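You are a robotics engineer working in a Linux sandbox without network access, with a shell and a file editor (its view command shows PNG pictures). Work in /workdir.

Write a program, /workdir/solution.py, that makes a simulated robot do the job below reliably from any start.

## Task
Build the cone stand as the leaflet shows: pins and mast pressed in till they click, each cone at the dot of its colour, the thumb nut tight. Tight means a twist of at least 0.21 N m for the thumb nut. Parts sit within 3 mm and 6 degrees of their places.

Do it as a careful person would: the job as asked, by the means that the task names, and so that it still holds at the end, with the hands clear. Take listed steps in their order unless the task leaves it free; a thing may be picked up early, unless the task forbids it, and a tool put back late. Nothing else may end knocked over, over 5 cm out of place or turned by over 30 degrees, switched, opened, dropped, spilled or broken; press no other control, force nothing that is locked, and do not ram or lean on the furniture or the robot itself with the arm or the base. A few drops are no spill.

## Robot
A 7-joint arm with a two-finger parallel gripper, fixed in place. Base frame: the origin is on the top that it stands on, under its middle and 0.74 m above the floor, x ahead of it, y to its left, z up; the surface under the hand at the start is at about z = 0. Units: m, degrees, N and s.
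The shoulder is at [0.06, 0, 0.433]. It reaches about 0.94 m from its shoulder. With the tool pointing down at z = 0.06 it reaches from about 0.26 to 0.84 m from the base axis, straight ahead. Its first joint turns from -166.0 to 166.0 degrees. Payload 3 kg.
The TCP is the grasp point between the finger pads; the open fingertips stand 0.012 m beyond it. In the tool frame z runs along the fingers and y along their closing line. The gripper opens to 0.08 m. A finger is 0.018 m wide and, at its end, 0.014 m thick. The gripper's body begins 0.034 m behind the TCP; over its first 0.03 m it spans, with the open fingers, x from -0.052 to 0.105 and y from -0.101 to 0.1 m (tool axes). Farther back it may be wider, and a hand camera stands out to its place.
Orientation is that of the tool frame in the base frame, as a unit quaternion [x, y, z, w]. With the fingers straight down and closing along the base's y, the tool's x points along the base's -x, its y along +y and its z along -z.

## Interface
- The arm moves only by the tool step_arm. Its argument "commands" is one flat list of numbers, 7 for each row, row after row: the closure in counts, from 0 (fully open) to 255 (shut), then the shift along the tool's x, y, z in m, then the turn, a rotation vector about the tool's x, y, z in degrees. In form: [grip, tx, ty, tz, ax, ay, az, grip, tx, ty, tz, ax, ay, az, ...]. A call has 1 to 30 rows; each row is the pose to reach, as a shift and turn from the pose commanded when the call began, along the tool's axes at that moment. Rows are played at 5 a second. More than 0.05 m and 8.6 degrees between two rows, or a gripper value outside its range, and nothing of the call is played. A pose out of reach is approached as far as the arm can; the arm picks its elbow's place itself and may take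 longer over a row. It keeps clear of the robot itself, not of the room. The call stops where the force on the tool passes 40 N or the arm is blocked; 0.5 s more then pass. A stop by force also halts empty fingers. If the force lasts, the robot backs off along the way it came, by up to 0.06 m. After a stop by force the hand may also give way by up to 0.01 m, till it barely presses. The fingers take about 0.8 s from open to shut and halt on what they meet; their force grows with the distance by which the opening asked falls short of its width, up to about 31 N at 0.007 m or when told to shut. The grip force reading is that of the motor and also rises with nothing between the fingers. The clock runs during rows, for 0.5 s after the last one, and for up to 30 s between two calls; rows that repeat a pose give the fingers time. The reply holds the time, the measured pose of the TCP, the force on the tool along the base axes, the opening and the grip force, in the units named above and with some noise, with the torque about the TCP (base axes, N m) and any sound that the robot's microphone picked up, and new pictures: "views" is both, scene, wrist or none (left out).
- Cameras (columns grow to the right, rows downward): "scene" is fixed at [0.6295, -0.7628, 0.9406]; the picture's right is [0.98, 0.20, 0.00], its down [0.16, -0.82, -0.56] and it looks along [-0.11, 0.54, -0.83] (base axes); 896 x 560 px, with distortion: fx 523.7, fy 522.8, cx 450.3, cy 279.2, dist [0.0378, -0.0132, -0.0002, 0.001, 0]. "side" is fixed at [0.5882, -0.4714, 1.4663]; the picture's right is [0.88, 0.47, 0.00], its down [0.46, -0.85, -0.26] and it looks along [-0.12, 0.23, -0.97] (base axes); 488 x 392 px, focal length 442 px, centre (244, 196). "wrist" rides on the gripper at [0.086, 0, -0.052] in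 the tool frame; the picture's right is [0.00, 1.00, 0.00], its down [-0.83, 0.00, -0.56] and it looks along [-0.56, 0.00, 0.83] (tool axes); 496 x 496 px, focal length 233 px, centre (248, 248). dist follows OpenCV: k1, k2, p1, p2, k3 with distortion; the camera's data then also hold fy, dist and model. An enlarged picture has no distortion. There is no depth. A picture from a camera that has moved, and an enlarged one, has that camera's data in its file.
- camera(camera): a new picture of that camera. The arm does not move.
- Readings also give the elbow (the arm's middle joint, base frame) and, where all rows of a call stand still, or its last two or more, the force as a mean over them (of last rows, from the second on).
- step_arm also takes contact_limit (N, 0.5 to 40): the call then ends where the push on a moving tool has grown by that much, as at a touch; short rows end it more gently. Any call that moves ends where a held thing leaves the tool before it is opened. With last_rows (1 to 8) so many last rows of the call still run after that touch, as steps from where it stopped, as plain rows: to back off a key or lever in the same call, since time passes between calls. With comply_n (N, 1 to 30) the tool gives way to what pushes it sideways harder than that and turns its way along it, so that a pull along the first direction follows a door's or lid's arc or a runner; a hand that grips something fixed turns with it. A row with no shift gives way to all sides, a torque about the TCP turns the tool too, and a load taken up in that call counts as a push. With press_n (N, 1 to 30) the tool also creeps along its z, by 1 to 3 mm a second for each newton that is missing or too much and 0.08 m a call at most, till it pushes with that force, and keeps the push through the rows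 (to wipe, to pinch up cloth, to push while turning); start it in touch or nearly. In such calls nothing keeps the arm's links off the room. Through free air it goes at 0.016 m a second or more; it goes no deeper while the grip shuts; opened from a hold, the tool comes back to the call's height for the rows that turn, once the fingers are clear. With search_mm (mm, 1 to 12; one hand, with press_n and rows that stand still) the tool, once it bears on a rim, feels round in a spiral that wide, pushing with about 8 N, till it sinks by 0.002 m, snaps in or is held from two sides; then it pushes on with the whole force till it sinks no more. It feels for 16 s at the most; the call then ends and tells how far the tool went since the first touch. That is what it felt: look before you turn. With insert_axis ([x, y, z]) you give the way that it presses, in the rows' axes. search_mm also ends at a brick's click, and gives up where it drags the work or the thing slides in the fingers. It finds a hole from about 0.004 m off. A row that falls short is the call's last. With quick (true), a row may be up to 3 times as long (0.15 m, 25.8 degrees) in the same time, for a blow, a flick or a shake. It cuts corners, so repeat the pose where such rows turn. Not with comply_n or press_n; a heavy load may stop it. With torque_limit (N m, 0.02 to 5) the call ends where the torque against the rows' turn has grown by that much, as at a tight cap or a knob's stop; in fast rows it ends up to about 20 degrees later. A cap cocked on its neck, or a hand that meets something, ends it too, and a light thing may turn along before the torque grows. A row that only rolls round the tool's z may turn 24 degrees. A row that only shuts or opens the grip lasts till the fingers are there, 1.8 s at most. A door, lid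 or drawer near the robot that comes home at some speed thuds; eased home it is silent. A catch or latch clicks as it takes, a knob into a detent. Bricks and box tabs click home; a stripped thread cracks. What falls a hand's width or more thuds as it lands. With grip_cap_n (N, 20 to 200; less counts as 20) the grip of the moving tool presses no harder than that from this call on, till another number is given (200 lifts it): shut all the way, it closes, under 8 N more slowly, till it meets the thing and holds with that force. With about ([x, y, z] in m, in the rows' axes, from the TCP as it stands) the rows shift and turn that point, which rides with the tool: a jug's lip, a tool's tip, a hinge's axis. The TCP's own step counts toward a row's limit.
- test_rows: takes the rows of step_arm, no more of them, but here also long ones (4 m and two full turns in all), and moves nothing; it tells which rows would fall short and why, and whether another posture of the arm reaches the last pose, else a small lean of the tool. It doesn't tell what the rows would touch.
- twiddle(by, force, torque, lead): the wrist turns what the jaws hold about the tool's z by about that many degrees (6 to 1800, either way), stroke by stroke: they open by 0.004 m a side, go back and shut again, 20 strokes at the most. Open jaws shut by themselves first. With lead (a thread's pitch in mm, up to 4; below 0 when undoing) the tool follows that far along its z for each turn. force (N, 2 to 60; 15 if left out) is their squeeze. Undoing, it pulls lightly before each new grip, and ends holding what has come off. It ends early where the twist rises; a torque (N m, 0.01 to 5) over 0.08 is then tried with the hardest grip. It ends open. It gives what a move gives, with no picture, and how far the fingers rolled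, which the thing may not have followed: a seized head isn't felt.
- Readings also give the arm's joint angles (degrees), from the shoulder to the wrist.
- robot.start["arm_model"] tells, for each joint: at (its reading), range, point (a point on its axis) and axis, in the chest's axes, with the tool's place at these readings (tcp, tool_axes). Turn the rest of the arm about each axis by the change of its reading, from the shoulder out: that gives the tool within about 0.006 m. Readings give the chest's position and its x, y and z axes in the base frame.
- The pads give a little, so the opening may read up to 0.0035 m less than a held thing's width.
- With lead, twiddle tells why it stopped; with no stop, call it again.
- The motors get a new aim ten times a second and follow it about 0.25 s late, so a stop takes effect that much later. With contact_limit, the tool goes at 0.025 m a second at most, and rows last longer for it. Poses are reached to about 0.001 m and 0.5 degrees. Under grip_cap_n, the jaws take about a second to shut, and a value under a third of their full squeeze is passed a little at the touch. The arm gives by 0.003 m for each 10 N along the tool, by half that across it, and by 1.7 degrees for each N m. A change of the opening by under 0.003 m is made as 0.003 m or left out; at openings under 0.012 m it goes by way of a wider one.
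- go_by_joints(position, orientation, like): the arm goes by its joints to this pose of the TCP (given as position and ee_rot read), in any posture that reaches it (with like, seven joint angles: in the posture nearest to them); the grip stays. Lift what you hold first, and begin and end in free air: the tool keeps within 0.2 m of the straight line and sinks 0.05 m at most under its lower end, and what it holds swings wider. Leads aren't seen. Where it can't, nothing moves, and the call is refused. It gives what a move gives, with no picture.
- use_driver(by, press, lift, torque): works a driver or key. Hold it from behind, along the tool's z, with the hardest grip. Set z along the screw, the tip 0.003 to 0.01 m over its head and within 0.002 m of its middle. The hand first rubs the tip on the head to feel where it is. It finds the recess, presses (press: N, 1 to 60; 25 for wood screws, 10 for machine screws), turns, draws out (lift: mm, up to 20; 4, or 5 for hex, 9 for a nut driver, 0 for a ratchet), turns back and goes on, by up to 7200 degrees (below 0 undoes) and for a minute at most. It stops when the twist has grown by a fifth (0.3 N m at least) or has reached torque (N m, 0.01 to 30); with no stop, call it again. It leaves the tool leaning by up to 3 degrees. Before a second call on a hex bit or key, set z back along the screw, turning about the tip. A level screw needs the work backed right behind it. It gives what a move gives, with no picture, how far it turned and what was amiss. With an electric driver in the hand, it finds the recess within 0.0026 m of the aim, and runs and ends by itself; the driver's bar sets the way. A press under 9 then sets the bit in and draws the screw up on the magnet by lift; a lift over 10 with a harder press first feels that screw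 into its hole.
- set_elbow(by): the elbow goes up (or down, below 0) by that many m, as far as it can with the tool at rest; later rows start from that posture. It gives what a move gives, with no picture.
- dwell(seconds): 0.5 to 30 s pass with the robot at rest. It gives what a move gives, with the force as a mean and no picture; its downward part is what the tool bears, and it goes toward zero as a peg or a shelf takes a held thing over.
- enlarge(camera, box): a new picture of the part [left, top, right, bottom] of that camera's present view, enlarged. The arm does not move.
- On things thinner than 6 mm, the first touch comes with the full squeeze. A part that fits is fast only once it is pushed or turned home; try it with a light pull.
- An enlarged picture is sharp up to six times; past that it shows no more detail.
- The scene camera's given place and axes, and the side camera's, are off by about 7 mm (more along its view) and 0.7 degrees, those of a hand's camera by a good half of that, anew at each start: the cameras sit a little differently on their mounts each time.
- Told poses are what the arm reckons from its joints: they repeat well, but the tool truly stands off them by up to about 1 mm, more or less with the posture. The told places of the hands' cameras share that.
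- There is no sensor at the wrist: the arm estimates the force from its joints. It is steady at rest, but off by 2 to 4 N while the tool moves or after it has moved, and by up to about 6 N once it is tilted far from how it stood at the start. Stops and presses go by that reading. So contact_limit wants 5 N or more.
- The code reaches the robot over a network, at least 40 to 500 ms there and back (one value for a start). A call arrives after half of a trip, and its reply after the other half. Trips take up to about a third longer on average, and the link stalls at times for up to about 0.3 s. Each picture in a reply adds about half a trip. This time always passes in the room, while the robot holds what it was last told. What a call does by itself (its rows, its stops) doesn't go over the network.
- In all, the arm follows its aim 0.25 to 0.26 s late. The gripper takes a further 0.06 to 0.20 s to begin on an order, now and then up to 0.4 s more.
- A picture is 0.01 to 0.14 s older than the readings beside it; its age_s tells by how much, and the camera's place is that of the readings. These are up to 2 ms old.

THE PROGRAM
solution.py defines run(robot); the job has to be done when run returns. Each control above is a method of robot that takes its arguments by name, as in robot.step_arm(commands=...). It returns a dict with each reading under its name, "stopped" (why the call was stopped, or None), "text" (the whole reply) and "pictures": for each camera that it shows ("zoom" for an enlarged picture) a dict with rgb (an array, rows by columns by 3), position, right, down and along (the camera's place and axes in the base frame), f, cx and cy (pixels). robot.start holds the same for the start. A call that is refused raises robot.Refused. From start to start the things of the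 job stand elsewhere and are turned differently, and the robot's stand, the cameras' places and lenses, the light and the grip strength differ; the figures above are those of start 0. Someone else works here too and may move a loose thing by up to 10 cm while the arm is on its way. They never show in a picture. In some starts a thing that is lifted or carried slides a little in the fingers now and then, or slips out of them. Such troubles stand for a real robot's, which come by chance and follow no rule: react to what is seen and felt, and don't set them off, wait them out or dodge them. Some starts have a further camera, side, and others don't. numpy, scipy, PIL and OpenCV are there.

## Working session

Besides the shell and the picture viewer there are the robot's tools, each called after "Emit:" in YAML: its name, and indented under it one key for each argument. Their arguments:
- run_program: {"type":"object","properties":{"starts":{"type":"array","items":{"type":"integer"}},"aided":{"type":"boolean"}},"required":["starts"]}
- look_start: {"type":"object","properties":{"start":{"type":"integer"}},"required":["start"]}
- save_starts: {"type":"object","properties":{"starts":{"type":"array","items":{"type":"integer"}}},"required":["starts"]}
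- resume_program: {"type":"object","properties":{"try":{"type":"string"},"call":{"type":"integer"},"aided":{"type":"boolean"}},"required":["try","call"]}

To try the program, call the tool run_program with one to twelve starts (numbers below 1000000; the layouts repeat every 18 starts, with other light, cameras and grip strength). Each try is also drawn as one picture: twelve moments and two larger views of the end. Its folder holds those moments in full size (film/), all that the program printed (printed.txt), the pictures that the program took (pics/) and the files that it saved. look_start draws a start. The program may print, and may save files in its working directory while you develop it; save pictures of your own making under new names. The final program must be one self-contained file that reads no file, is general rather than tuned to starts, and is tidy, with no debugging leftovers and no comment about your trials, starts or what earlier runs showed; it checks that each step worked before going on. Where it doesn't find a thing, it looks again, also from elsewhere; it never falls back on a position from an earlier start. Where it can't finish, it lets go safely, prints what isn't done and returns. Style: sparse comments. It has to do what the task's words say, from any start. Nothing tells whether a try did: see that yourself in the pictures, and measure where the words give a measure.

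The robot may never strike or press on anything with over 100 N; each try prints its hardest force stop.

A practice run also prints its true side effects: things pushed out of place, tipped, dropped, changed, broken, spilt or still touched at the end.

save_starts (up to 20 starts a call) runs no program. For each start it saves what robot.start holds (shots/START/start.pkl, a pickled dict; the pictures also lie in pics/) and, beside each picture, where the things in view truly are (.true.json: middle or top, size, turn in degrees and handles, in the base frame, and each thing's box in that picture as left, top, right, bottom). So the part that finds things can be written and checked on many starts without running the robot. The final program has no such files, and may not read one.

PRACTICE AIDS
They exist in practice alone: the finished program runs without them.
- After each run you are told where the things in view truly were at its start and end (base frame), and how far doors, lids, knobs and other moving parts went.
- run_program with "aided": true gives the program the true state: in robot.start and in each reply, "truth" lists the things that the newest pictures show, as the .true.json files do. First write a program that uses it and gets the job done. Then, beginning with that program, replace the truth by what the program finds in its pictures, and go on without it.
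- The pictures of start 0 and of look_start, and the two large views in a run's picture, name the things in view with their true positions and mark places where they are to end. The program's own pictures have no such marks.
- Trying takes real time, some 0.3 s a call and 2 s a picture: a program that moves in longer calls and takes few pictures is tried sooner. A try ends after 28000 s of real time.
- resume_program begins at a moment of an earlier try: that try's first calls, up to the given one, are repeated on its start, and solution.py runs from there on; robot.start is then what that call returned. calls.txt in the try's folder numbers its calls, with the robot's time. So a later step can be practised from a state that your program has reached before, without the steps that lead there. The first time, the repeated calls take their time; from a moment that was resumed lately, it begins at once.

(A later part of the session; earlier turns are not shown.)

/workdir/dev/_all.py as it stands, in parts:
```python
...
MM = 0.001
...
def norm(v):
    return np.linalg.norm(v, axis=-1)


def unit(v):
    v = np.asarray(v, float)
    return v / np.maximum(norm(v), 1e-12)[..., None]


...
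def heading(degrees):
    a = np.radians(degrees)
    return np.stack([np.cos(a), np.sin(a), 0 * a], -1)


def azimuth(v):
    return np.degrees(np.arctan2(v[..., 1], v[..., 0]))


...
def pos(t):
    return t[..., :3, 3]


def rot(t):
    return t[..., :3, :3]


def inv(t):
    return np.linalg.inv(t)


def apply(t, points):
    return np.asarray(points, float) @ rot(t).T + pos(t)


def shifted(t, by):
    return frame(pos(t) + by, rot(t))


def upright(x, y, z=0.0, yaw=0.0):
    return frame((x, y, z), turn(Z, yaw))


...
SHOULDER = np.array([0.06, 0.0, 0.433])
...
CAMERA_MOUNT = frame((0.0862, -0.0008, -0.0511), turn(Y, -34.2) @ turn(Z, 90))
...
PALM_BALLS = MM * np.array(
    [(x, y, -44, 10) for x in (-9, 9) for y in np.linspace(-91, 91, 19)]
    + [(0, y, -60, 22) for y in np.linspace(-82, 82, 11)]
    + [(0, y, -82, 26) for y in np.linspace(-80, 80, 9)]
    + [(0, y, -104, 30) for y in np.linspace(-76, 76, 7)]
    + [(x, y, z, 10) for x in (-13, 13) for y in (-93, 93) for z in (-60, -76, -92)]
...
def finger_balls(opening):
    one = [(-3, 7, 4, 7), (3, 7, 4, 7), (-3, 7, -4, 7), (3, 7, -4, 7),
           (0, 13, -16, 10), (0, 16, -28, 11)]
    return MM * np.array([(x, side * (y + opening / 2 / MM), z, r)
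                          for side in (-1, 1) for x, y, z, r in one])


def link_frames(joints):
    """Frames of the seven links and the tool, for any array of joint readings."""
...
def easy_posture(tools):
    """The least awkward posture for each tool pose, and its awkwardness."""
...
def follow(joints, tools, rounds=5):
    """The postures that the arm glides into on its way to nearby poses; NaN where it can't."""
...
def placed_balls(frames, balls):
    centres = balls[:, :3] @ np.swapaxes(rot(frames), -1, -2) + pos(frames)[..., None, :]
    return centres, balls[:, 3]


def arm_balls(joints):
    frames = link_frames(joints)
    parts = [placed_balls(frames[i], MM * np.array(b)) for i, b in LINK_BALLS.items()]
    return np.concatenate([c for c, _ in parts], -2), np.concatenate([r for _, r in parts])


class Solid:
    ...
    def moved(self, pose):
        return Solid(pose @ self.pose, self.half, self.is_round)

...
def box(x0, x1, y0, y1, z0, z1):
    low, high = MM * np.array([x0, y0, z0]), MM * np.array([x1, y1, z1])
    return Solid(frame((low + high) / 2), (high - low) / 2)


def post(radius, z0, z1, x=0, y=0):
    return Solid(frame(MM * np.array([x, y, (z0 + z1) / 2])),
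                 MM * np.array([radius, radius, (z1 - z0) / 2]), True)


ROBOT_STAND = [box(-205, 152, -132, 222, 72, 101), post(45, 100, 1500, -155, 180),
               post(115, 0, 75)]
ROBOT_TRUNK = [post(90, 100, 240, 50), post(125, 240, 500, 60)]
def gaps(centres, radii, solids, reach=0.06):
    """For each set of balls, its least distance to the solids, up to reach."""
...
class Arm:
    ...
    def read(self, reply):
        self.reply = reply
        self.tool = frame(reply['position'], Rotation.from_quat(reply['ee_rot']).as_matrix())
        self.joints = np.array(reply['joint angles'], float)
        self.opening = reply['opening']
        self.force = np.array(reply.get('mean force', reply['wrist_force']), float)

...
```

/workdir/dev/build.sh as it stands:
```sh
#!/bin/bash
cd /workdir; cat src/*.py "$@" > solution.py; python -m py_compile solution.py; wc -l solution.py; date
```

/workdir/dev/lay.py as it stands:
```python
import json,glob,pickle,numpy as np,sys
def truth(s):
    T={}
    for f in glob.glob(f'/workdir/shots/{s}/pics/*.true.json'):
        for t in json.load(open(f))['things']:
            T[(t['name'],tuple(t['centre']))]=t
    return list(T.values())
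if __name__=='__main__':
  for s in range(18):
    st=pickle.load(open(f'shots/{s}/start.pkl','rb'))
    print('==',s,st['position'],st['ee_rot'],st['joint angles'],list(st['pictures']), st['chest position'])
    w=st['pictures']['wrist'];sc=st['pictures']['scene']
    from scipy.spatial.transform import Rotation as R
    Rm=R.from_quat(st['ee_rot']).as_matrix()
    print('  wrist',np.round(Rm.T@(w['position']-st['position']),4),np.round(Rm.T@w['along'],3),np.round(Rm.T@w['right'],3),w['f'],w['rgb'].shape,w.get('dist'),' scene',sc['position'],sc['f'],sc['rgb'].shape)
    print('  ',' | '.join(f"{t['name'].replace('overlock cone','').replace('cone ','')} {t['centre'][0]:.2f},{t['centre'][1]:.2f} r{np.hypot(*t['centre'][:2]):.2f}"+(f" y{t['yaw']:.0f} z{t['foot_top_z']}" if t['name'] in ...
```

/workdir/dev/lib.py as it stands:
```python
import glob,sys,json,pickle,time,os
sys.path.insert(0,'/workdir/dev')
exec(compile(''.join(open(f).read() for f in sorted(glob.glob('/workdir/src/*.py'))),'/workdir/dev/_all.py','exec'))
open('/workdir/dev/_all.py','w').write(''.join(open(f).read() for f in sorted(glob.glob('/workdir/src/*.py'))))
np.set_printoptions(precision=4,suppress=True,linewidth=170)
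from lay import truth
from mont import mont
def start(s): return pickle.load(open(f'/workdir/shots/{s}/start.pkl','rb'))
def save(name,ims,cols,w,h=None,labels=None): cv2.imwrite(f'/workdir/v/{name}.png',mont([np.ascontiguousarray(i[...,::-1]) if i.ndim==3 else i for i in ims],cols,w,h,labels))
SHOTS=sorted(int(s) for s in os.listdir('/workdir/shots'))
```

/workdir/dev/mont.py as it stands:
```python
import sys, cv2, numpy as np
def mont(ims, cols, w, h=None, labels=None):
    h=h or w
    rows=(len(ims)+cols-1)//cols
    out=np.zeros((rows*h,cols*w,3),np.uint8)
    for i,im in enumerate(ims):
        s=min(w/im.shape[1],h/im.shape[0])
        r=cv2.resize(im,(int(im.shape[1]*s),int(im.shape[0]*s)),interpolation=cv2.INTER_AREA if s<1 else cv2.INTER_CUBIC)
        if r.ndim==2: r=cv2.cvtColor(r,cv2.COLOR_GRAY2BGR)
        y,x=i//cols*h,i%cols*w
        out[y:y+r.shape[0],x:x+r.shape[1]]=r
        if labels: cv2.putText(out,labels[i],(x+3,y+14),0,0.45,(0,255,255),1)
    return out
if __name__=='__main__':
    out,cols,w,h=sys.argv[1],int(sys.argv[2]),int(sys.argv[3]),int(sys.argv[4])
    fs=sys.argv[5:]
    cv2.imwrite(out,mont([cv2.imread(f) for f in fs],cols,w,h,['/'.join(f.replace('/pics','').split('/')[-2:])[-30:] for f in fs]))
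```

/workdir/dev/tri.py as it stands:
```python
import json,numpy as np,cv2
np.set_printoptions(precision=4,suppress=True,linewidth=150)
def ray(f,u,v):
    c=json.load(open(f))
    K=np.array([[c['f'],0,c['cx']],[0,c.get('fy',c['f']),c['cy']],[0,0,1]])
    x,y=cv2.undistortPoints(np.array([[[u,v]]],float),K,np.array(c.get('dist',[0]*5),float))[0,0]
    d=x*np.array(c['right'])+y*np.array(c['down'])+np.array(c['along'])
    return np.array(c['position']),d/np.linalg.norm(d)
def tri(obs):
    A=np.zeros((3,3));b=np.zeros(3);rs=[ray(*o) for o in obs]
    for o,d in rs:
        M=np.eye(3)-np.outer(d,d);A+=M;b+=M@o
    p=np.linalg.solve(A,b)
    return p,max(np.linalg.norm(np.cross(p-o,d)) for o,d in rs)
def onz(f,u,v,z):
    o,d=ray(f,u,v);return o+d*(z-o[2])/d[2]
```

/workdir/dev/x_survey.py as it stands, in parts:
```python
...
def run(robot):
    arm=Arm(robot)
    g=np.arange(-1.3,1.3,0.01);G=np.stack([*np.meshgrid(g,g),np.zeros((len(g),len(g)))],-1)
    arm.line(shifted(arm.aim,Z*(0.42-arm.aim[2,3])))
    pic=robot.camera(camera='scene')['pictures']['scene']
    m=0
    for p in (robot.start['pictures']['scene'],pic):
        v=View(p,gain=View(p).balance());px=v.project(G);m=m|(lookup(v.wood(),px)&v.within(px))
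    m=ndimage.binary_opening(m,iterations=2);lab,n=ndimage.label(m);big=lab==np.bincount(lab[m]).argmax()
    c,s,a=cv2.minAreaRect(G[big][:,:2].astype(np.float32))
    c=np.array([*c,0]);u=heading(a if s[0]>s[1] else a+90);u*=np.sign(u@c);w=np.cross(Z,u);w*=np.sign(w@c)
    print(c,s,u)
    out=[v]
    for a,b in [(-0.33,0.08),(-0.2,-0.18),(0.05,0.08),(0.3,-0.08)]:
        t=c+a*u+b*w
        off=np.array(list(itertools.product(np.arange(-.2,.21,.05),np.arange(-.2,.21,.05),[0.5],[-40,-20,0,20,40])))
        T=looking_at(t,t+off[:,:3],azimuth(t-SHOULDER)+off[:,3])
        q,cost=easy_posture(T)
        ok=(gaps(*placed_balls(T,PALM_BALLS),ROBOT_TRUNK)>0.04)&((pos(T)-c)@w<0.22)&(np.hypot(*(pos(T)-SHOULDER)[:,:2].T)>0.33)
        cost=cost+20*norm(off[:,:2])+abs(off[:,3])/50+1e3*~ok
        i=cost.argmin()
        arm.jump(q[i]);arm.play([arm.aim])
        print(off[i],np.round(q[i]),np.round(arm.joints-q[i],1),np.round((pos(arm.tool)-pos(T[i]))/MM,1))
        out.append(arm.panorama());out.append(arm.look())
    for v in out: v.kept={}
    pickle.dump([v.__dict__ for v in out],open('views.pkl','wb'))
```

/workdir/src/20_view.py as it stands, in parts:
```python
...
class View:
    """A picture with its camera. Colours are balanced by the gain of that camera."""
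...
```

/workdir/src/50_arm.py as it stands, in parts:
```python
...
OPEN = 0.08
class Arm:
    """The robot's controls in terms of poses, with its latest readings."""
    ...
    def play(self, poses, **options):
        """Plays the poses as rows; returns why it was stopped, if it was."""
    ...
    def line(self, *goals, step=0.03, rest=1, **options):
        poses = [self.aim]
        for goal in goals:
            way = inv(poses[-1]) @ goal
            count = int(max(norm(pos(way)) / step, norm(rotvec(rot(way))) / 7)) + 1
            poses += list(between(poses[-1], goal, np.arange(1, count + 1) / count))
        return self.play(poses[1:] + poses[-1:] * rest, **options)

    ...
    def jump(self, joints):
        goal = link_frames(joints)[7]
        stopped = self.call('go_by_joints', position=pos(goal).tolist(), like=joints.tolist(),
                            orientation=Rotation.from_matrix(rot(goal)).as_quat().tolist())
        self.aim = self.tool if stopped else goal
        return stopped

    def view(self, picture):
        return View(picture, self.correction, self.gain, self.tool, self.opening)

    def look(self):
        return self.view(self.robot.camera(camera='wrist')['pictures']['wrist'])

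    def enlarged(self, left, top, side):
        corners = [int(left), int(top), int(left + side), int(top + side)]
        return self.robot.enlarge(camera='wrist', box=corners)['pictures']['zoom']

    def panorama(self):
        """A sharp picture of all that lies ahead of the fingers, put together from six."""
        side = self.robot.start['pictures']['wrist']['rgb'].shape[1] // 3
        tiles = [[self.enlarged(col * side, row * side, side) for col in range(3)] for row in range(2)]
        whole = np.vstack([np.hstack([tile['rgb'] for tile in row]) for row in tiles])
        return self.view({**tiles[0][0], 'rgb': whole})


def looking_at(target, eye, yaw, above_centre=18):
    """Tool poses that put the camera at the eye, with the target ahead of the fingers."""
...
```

View /workdir/v/a.png

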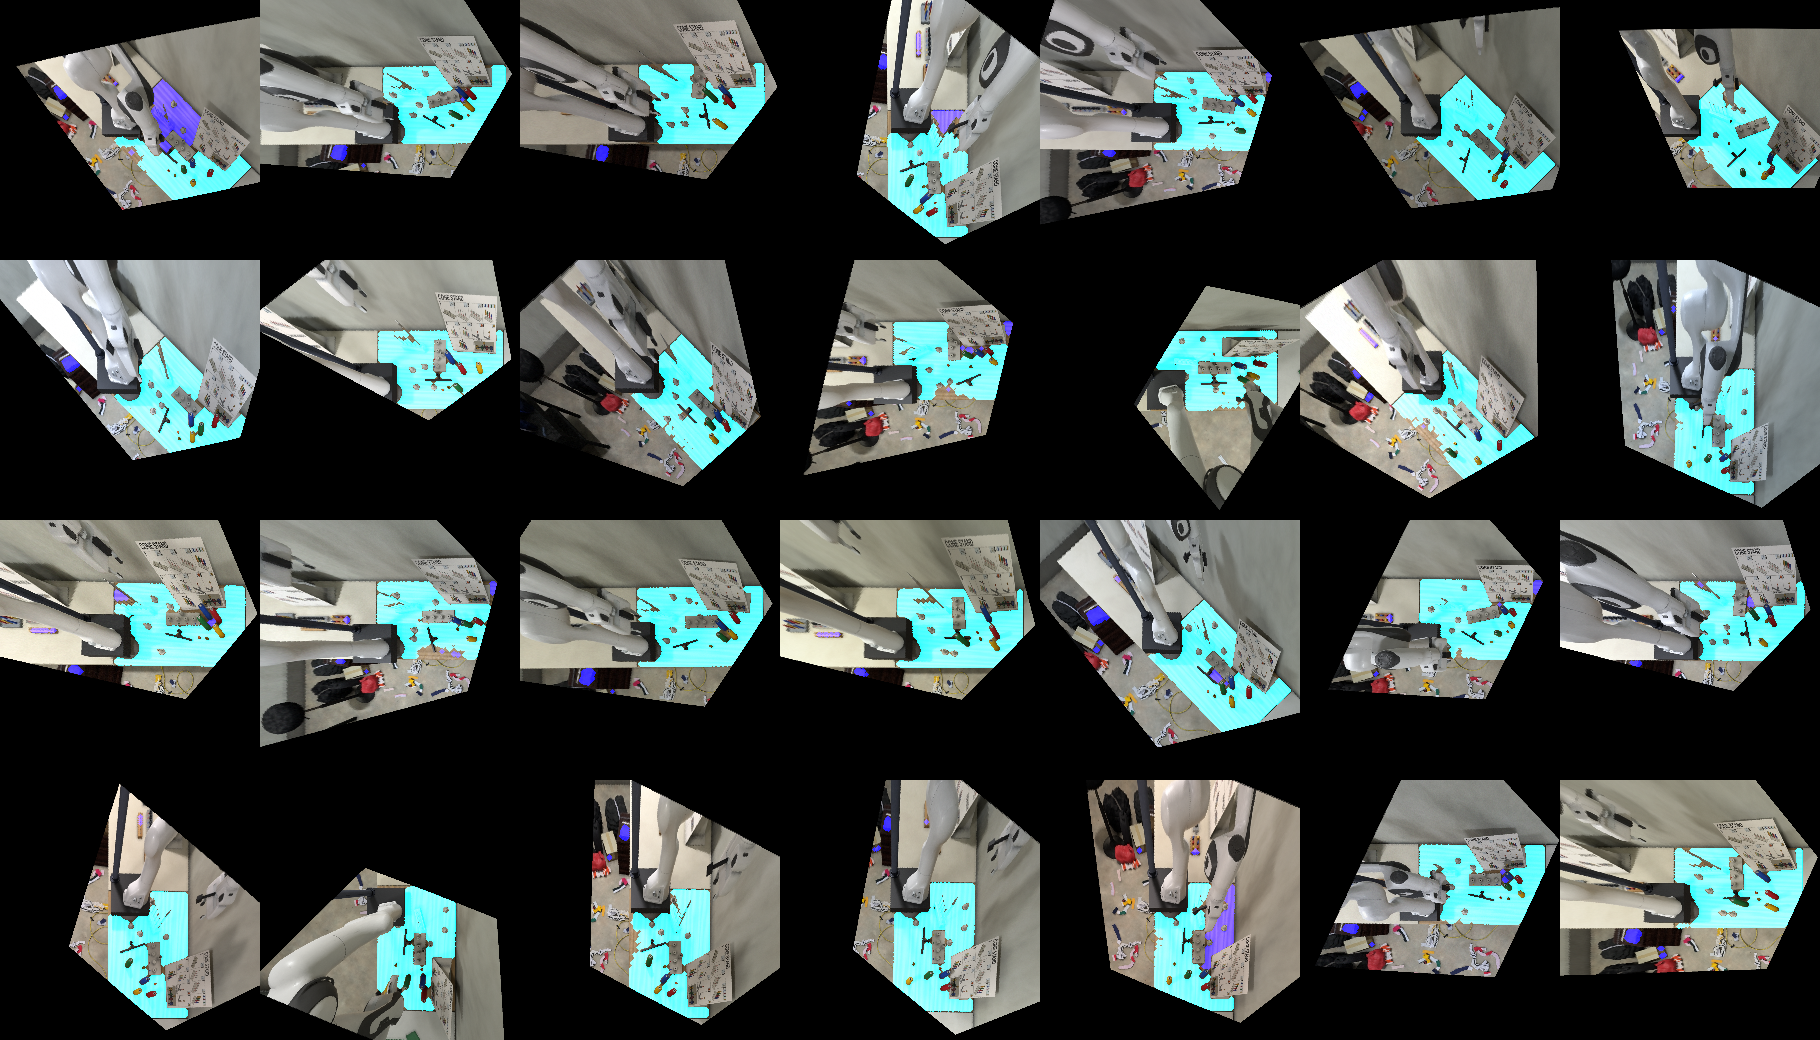

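```bash
cd /workdir; sed -i 's/big=lab==np.bincount(lab\[m\]).argmax()/big=m\&(np.bincount(lab.ravel())[lab]>300)/' dev/x_survey.py; dev/build.sh dev/x_survey.py
```

```text
498 solution.py
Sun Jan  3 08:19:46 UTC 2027
```

Emit:
run_program:
  starts: [0,13]
  aided: true

```text
start 0: the program ran to its end; ended at 23 s after 38 calls; force stops 0; side effects: none; picture: runs/005_start0/film.png
truly, at the start (base frame, m): cone stand base middle [0.5, -0.174, 0.019], turned -44.0 degrees; cone seat middle [0.279, -0.028, 0.014], turned -78.0 degrees; yellow overlock cone middle [0.626, -0.557, 0.055], turned 34.0 degrees; cone seat middle [0.18, 0.202, 0.014], turned -174.0 degrees; green overlock cone middle [0.536, -0.428, 0.055], turned -159.0 degrees; cone seat middle [0.432, 0.24, 0.014], turned 64.0 degrees; red overlock cone middle [0.789, -0.464, 0.055], turned -37.0 degrees; cone seat middle [0.526, -0.019, 0.014], turned 66.0 degrees; blue overlock cone middle [0.62, -0.37, 0.055], turned -144.0 degrees; thread guide middle [0.384, -0.244, 0.01], turned -40.0 degrees; thick washer middle [0.377, -0.422, 0.004], turned -84.0 degrees; spool pin middle [0.279, 0.124, 0.055], turned -45.0 degrees; spool pin middle [0.308, 0.096, 0.055], turned -45.0 degrees; spool pin middle [0.336, 0.067, 0.055], turned -45.0 degrees; spool pin middle [0.364, 0.039, 0.055], turned -45.0 degrees; square mast middle [0.396, 0.007, 0.115], turned -45.0 degrees
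truly, at the end (base frame, m): cone stand base middle [0.5, -0.174, 0.019], turned -44.0 degrees; cone seat middle [0.279, -0.028, 0.014], turned -78.0 degrees; yellow overlock cone middle [0.626, -0.557, 0.055], turned 34.0 degrees; cone seat middle [0.18, 0.202, 0.014], turned -174.0 degrees; green overlock cone middle [0.536, -0.428, 0.055], turned -159.0 degrees; cone seat middle [0.432, 0.24, 0.014], turned 64.0 degrees; red overlock cone middle [0.789, -0.464, 0.055], turned -37.0 degrees; cone seat middle [0.526, -0.019, 0.014], turned 66.0 degrees; blue overlock cone middle [0.62, -0.37, 0.055], turned -144.0 degrees; thread guide middle [0.384, -0.244, 0.01], turned -40.0 degrees; thick washer middle [0.377, -0.422, 0.004], turned -84.0 degrees; spool pin middle [0.279, 0.124, 0.055], turned -45.0 degrees; square mast middle [0.396, 0.007, 0.115], turned -45.0 degrees; thumb nut middle [0.443, -0.47, 0.007], turned -51.0 degrees
[ 0.48500001 -0.21000022  0.        ] (0.7848884463310242, 1.2515790462493896) [ 0.70710678 -0.70710678 -0.        ]
[ 5.00000000e-02 -5.55111512e-17  5.00000000e-01  0.00000000e+00] [ 16. -17.  -1. 136.   1.  83.  -3.] [-0.8 -0.2  0.9  0.1  0.1 -0.1 -0.2] [-0.5  0.   0.3]
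[-5.55111512e-17 -5.00000000e-02  5.00000000e-01  0.00000000e+00] [-57. -20.   0. 139.   2.  82.  -6.] [-0.1  0.   0.2 -0.  -0.1  0.1 -0. ] [-0.2 -0.2  0.1]
[-5.55111512e-17 -5.55111512e-17  5.00000000e-01  0.00000000e+00] [-20.  23.  -0.  85.   0.  88.   0.] [ 0.5  0.1 -0.6 -0.1  0.4  0.2  0. ] [ 0.1  0.1 -0.1]
[ -0.05   0.05   0.5  -40.  ] [-45.  47.   1.  46.   9.  92.  34.] [ 0.4 -0.5 -1.   1.   0.7 -0.6 -0.2] [-0.3 -0.2 -0.1]

start 13: the program ran to its end; ended at 23 s after 38 calls; force stops 0; side effects: none; picture: runs/005_start13/film.png
truly, at the start (base frame, m): cone stand base middle [0.275, -0.4, 0.019], turned -90.0 degrees; cone seat middle [0.055, -0.164, 0.014], turned 98.0 degrees; yellow overlock cone middle [-0.015, -0.746, 0.055], turned 118.0 degrees; cone seat middle [0.536, -0.003, 0.014], turned 84.0 degrees; green overlock cone middle [0.163, -0.691, 0.055], turned 78.0 degrees; cone seat middle [0.53, -0.209, 0.014], turned -100.0 degrees; red overlock cone middle [0.328, -0.803, 0.055], turned 63.0 degrees; cone seat middle [0.385, -0.352, 0.014], turned 103.0 degrees; blue overlock cone middle [0.314, -0.683, 0.055], turned 101.0 degrees; thread guide middle [0.154, -0.338, 0.01], turned -95.0 degrees; thick washer middle [0.297, -0.607, 0.004], turned -68.0 degrees; spool pin middle [0.257, -0.021, 0.055], turned -75.0 degrees; spool pin middle [0.267, -0.059, 0.055], turned -75.0 degrees; spool pin middle [0.277, -0.098, 0.055], turned -75.0 degrees; spool pin middle [0.288, -0.137, 0.055], turned -75.0 degrees; square mast middle [0.299, -0.18, 0.115], turned -75.0 degrees
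truly, at the end (base frame, m): cone stand base middle [0.275, -0.4, 0.019], turned -90.0 degrees; cone seat middle [0.055, -0.164, 0.014], turned 98.0 degrees; yellow overlock cone middle [-0.015, -0.746, 0.055], turned 118.0 degrees; cone seat middle [0.536, -0.003, 0.014], turned 84.0 degrees; green overlock cone middle [0.163, -0.691, 0.055], turned 78.0 degrees; cone seat middle [0.53, -0.209, 0.014], turned -100.0 degrees; red overlock cone middle [0.328, -0.803, 0.055], turned 63.0 degrees; cone seat middle [0.385, -0.352, 0.014], turned 103.0 degrees; blue overlock cone middle [0.314, -0.683, 0.055], turned 101.0 degrees; thread guide middle [0.154, -0.338, 0.01], turned -95.0 degrees; thick washer middle [0.297, -0.607, 0.004], turned -68.0 degrees; spool pin middle [0.257, -0.021, 0.055], turned -75.0 degrees; spool pin middle [0.267, -0.059, 0.055], turned -75.0 degrees; spool pin middle [0.288, -0.137, 0.055], turned -75.0 degrees; square mast middle [0.299, -0.18, 0.115], turned -75.0 degrees; thumb nut middle [0.036, -0.568, 0.007], turned 153.0 degrees
[ 0.23881537 -0.42176461  0.        ] (1.2504127025604248, 0.7935166358947754) [-0.0093453  -0.99995633 -0.        ]
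[-5.55111512e-17 -5.55111512e-17  5.00000000e-01  0.00000000e+00] [-20. -25.   0. 143.   0.  79.   0.] [ 0.6  0.1 -0.6 -0.1 -0.1  0.1  0.2] [-0.5 -0.1  0. ]
[-5.55111512e-17 -5.00000000e-02  5.00000000e-01  0.00000000e+00] [-90. -23.   0. 142.   0.  83.   0.] [ 2.8 -0.  -2.5  0.1 -0.7  0.   0.9] [ 0.6 -0.  -0.1]
[-5.55111512e-17 -5.55111512e-17  5.00000000e-01  0.00000000e+00] [-61.  21.  -0.  88.   0.  87.   0.] [-0.9 -0.   1.1 -0.  -0.5 -0.   0.4] [0.1 0.1 0.5]
[-5.55111512e-17  5.00000000e-02  5.00000000e-01 -4.00000000e+01] [-88.  48.   0.  44.   9.  95.  34.] [-0.1  0.3  0.2 -0.7  0.1  0.4  0. ] [-0.  -0.   0.2]
```

```bash
cd /workdir; ls runs; df -h . | tail -1
```

```text
001_start0
004_start0
005_start0
005_start13
/dev/vda        252G  1.6G   80G   2% /
```

```bash
cd /workdir; cat >> dev/lib.py <<'E'
def unpack(d):
    v=View.__new__(View);v.__dict__.update(d);v.kept={};return v
def views(run): return [unpack(d) for d in pickle.load(open(f'/workdir/runs/{run}/views.pkl','rb'))]
E
cat > /tmp/a.py <<'E'
exec(open('dev/lib.py').read())
save('a',[v.rgb for v in views('005_start13')[1::2]],2,992,661)
E
python /tmp/a.py; sed -i '/print(/d' dev/x_survey.py; dev/build.sh dev/x_survey.py
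```

```text
496 solution.py
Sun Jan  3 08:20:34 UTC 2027
```

View /workdir/v/a.png

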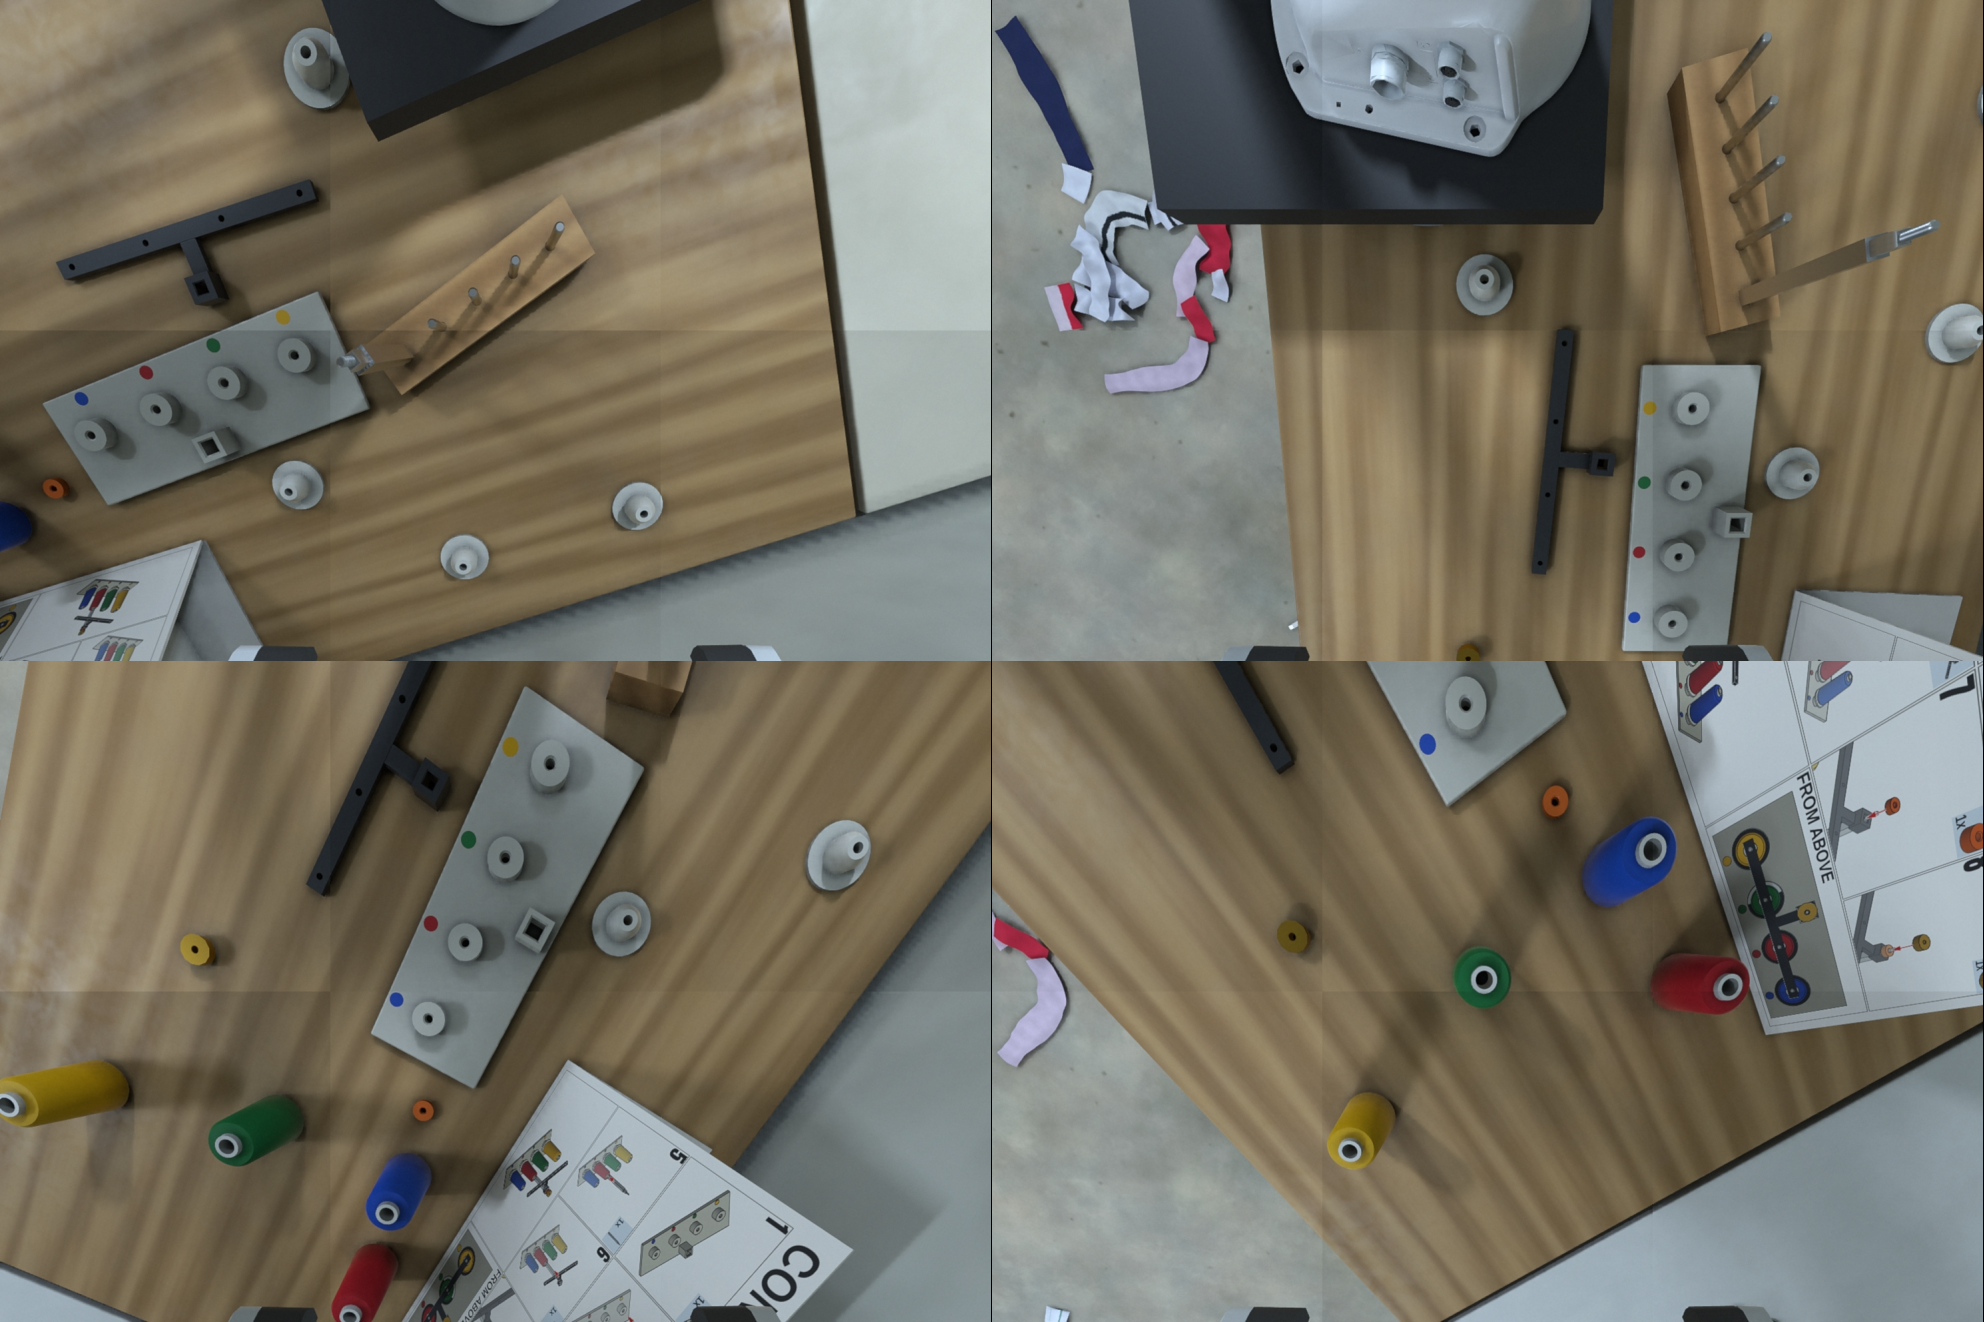

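```bash
cd /workdir; python - <<'E'
s=open('src/50_arm.py').read()
a=s.index("        side = self.robot.start['pictures']");b=s.index("        return self.view({**tiles")
s=s[:a]+'''        wide = self.look().rgb
        side = wide.shape[1] // 3
        tiles = [[self.enlarged(col * side, row * side, side) for col in range(3)] for row in range(2)]

        def evened(row, col):
            rgb, same = tiles[row][col]['rgb'], wide[row * side:, col * side:][:side, :side]
            return np.clip(np.rint(rgb * (same.mean((0, 1)) / rgb.mean((0, 1)))), 0, 255)

        whole = np.vstack([np.hstack([evened(row, col) for col in range(3)]) for row in range(2)])
'''+s[b:]
s=s.replace('''    def panorama(self):''','''    def close_up(self, points):
        """An enlarged picture that just takes in the points."""
        lens = self.robot.start['pictures']['wrist']
        width = lens['rgb'].shape[1]
        local = apply(inv(self.tool @ CAMERA_MOUNT @ self.correction), points)
        pixels = (lens['cx'], lens['cy']) + lens['f'] * local[:, :2] / np.maximum(local[:, 2:], 0.01)
        low, high = np.clip([pixels.min(0), pixels.max(0)], 0, width)
        side = int(np.clip((high - low).max() + 6, width / 6, width))
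        return self.view(self.enlarged(*np.clip((low + high - side) // 2, 0, width - side), side))

    def panorama(self):''')
s+='''
def clearance(joints, solids, opening=OPEN, load=None, reach=0.06):
    """How far each posture keeps the arm, the hand and its load from the solids."""
    valid = ~np.isnan(joints).any(1)
    joints = np.nan_to_num(joints)
    balls = [PALM_BALLS, finger_balls(opening)] + ([] if load is None else [load])
    hand = placed_balls(link_frames(joints)[7], np.vstack(balls))
    centres, radii = arm_balls(joints)
    least = np.minimum(gaps(*hand, solids + ROBOT_STAND + ROBOT_TRUNK, reach),
                       gaps(centres, radii + 8 * MM, solids + ROBOT_STAND, reach))
    return np.where(valid, least, -1.0)


def route(start, goal, room):
    """Postures that lead from start to goal in free air; room gives their clearance."""
    ends = np.array([start, goal])
    end_tools, end_room = link_frames(ends)[7], room(ends)

    def detours(q, tool):
        inward = unit((SHOULDER - pos(tool)) * (1, 1, 0))
        shifts = [up * Z + back * inward for up in (0.05, 0.1, 0.17, 0.25, 0.35)
                  for back in (0, 0.12, -0.1)]
        raised = follow(np.tile(q, (len(shifts), 1)), shifted(tool, np.array(shifts)), 8)
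        raised = np.vstack([raised, [azimuth(-inward), -10, 0, 125, 0, 65, q[6]]])
        return [q] + list(raised[room(raised) > 0.03])

    def is_free(a, b):
        path = np.linspace(a, b, int(abs(b - a).max() / 2) + 3)
        tools = link_frames(path)[7]
        places = pos(tools)
        off_line = norm(places - np.linspace(places[0], places[-1], len(path))).max()
        if off_line > 0.17 or places[:, 2].min() < places[[0, -1], 2].min() - 0.04:
            return False
        apart = (norm(places[:, None] - pos(end_tools))
                 + 0.1 * abs(rot(tools)[:, None] - rot(end_tools)).max((2, 3)))
        return np.all(room(path) >= np.minimum((end_room - 3 * MM + 0.1 * apart).min(1), 0.025))

    def effort(stops):
        return sum(norm((b - a) * (1, 1, 0.5, 1, 0.4, 0.4, 0.2)) + 10
                   for a, b in zip(stops, stops[1:]))

    ups, downs = detours(start, end_tools[0]), detours(goal, end_tools[1])
    if is_free(start, goal):
        return [goal]
    ups = [[start] + [q] * (i > 0) for i, q in enumerate(ups) if i == 0 or is_free(start, q)]
    downs = [[q] * (i > 0) + [goal] for i, q in enumerate(downs) if i == 0 or is_free(q, goal)]
    for up, down in sorted(itertools.product(ups, downs), key=lambda pair: effort(sum(pair, []))):
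        legs = np.linspace(up[-1], down[0], int(abs(up[-1] - down[0])[:4].max() / 65) + 2)
        if all(is_free(a, b) for a, b in zip(legs, legs[1:])):
            return up[1:] + list(legs[1:-1]) + down
    return None

'''
open('src/50_arm.py','w').write(s)
E
cat > /tmp/a.py <<'E'
import sys; sys.path.insert(0,'dev')
from tri import *
R='runs/004_start0/pics/'
print(onz(R+'016_wrist.json',1312-992,690-496,0),onz(R+'016_wrist.json',1277-992,826-496,0),onz(R+'016_wrist.json',1469-992,742-496,0.245),onz(R+'016_wrist.json',1361-992,920-496,0.245))
E
python /tmp/a.py
cat > dev/x_geo.py <<'E'
import pickle
def run(robot):
    arm=Arm(robot)
    arm.line(shifted(arm.aim,Z*0.05))
    B=upright(0.5,-0.174,0,-44)
    cones=[(0.626,-0.557),(0.536,-0.428),(0.789,-0.464),(0.62,-0.37)]
    S=[box(-2000,2000,-2000,2000,-500,0),box(-2000,2000,390,900,0,2000).moved(upright(0.485,-0.21,0,-45)),box(-20,450,-10,220,0,260).moved(upright(0.635,-0.172,0,-45)),box(-160,160,-60,60,0,38).moved(B),
       post(12,0,225,396,7),box(-190,30,-25,25,0,106).moved(upright(0.396,0.007,0,-45))]+[post(28,0,110,x*1000,y*1000) for x,y in cones]
    room=lambda q:clearance(q,S)
    out=[]
    cube=np.array(list(itertools.product((-1,1),repeat=3)))
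    def go(t,d,el,az,yaw=None):
        t=np.array(t);eye=t+d*(np.cos(np.radians(el))*heading(az)+np.sin(np.radians(el))*Z)
        T=looking_at(t,eye,(az+180+np.arange(-60,61,20.)) if yaw is None else yaw+np.arange(-10,11,10.))
        q,c=easy_posture(T);c=c+1e3*(room(q)<0.025)
        if c.min()>100: return False
        r=route(arm.joints,q[c.argmin()],room)
        if r is None: print('noroute');return False
        for j in r: arm.jump(j)
        arm.play([arm.aim]*2);return True
    def shot(tag,t,r):
        v=arm.close_up(np.array(t)+cube*r);v.tag=tag;out.append(v)
    c=apply(B,(0,-0.02,0.01))
    for d,el,az,yaw in [(.2,89,140,-20),(.3,89,140,-20),(.2,70,160,-20),(.2,89,0,-130),(.2,89,0,60),(.2,89,0,150),(.2,50,230,None),(.2,55,180,None),(.27,60,300,None),(.27,65,70,None),(.17,80,230,50)]:
        if go(c,d,el,az,yaw):
            shot('base',apply(B,(0.037,-0.025,0.015)),(.02,.02,.01));shot('base',apply(B,(-0.037,-0.025,0.015)),(.02,.02,.01));shot('base',apply(B,(0,0.04,0.025)),(.02,.02,.015))
            if d>.25 or el==50: v=arm.panorama();v.tag='basep';out.append(v)
    for tag,t,r in [('seat',(0.526,-0.019,0.014),(.025,.025,.014)),('cone',(0.536,-0.428,0.055),(.025,.025,.055)),('washer',(0.377,-0.422,0.004),.012),('nut',(0.443,-0.47,0.007),.014),('guide',apply(upright(0.384,-0.244,0,-40),(0,0,0.01)),(.035,.035,.01)),('mast',(0.396,0.007,0.205),(.01,.01,.025)),('pin',(0.364,0.039,0.095),.015)]:
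        for d,el,azs in [(.18,85,[140]),(.22,55,[200,240,160]),(.22,50,[100,140,280]),(.3,28,[230,200,170,140,100]),(.3,12,[230,200,170,140])]:
            if any(go(t,d,el,az) for az in azs):
                shot(tag,t,r)
                if tag in('guide','pin') and el in(85,55,28): v=arm.panorama();v.tag=tag+'p';out.append(v)
    pickle.dump([v.__dict__ for v in out],open('views.pkl','wb'))
E
dev/build.sh dev/x_geo.py
```

```text
[ 0.6181 -0.1683  0.    ] [ 0.9608 -0.4299  0.    ] [ 0.7278 -0.0346  0.245 ] [ 1.0809 -0.3145  0.245 ]
572 solution.py
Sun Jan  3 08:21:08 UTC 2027
```

```bash
cd /workdir; sed -i 's/upright(0.635,-0.172,0,-45)/upright(0.618,-0.168,0,-37.5)/' dev/x_geo.py; dev/build.sh dev/x_geo.py
```

```text
572 solution.py
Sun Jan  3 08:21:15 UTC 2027
```

Emit:
run_program:
  starts: [0]
  aided: true

```text
start 0: the program ran to its end; ended at 225 s after 208 calls; force stops 0; side effects: none; picture: runs/006_start0/film.png
truly, at the start (base frame, m): cone stand base middle [0.5, -0.174, 0.019], turned -44.0 degrees; cone seat middle [0.279, -0.028, 0.014], turned -78.0 degrees; yellow overlock cone middle [0.626, -0.557, 0.055], turned 34.0 degrees; cone seat middle [0.18, 0.202, 0.014], turned -174.0 degrees; green overlock cone middle [0.536, -0.428, 0.055], turned -159.0 degrees; cone seat middle [0.432, 0.24, 0.014], turned 64.0 degrees; red overlock cone middle [0.789, -0.464, 0.055], turned -37.0 degrees; cone seat middle [0.526, -0.019, 0.014], turned 66.0 degrees; blue overlock cone middle [0.62, -0.37, 0.055], turned -144.0 degrees; thread guide middle [0.384, -0.244, 0.01], turned -40.0 degrees; thick washer middle [0.377, -0.422, 0.004], turned -84.0 degrees; spool pin middle [0.279, 0.124, 0.055], turned -45.0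 degrees; spool pin middle [0.308, 0.096, 0.055], turned -45.0 degrees; spool pin middle [0.336, 0.067, 0.055], turned -45.0 degrees; spool pin middle [0.364, 0.039, 0.055], turned -45.0 degrees; square mast middle [0.396, 0.007, 0.115], turned -45.0 degrees
truly, at the end (base frame, m): cone stand base middle [0.5, -0.174, 0.019], turned -44.0 degrees; cone seat middle [0.279, -0.028, 0.014], turned -78.0 degrees; yellow overlock cone middle [0.626, -0.557, 0.055], turned 34.0 degrees; cone seat middle [0.18, 0.202, 0.014], turned -174.0 degrees; green overlock cone middle [0.536, -0.428, 0.055], turned -159.0 degrees; cone seat middle [0.432, 0.24, 0.014], turned 64.0 degrees; red overlock cone middle [0.789, -0.464, 0.055], turned -37.0 degrees; cone seat middle [0.526, -0.019, 0.014], turned 66.0 degrees; blue overlock cone middle [0.62, -0.37, 0.055], turned -144.0 degrees; thread guide middle [0.384, -0.244, 0.01], turned -40.0 degrees; thick washer middle [0.377, -0.422, 0.004], turned -84.0 degrees; spool pin middle [0.279, 0.124, 0.055], turned -45.0 degrees; spool pin middle [0.308, 0.096, 0.055], turned -45.0 degrees; spool pin middle [0.336, 0.067, 0.055], turned -45.0 degrees; spool pin middle [0.364, 0.039, 0.055], turned -45.0 degrees; square mast middle [0.396, 0.007, 0.115], turned -45.0 degrees
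noroute
noroute
```

```bash
cd /workdir; cat > /tmp/a.py <<'E'
exec(open('dev/lib.py').read())
V=views('006_start0')
I=[i for i,v in enumerate(V) if v.tag[-1]!='p' and v.tag!='base']
save('a',[V[i].rgb for i in I],7,285,labels=[f'{i}' for i in I])
print([(i,v.tag) for i,v in enumerate(V) if v.tag[-1]=='p'],len(V))
E
python /tmp/a.py
```

```text
[(12, 'basep'), (19, 'basep'), (23, 'basep'), (44, 'guidep'), (46, 'guidep'), (49, 'guidep'), (57, 'pinp'), (60, 'pinp')] 62
```

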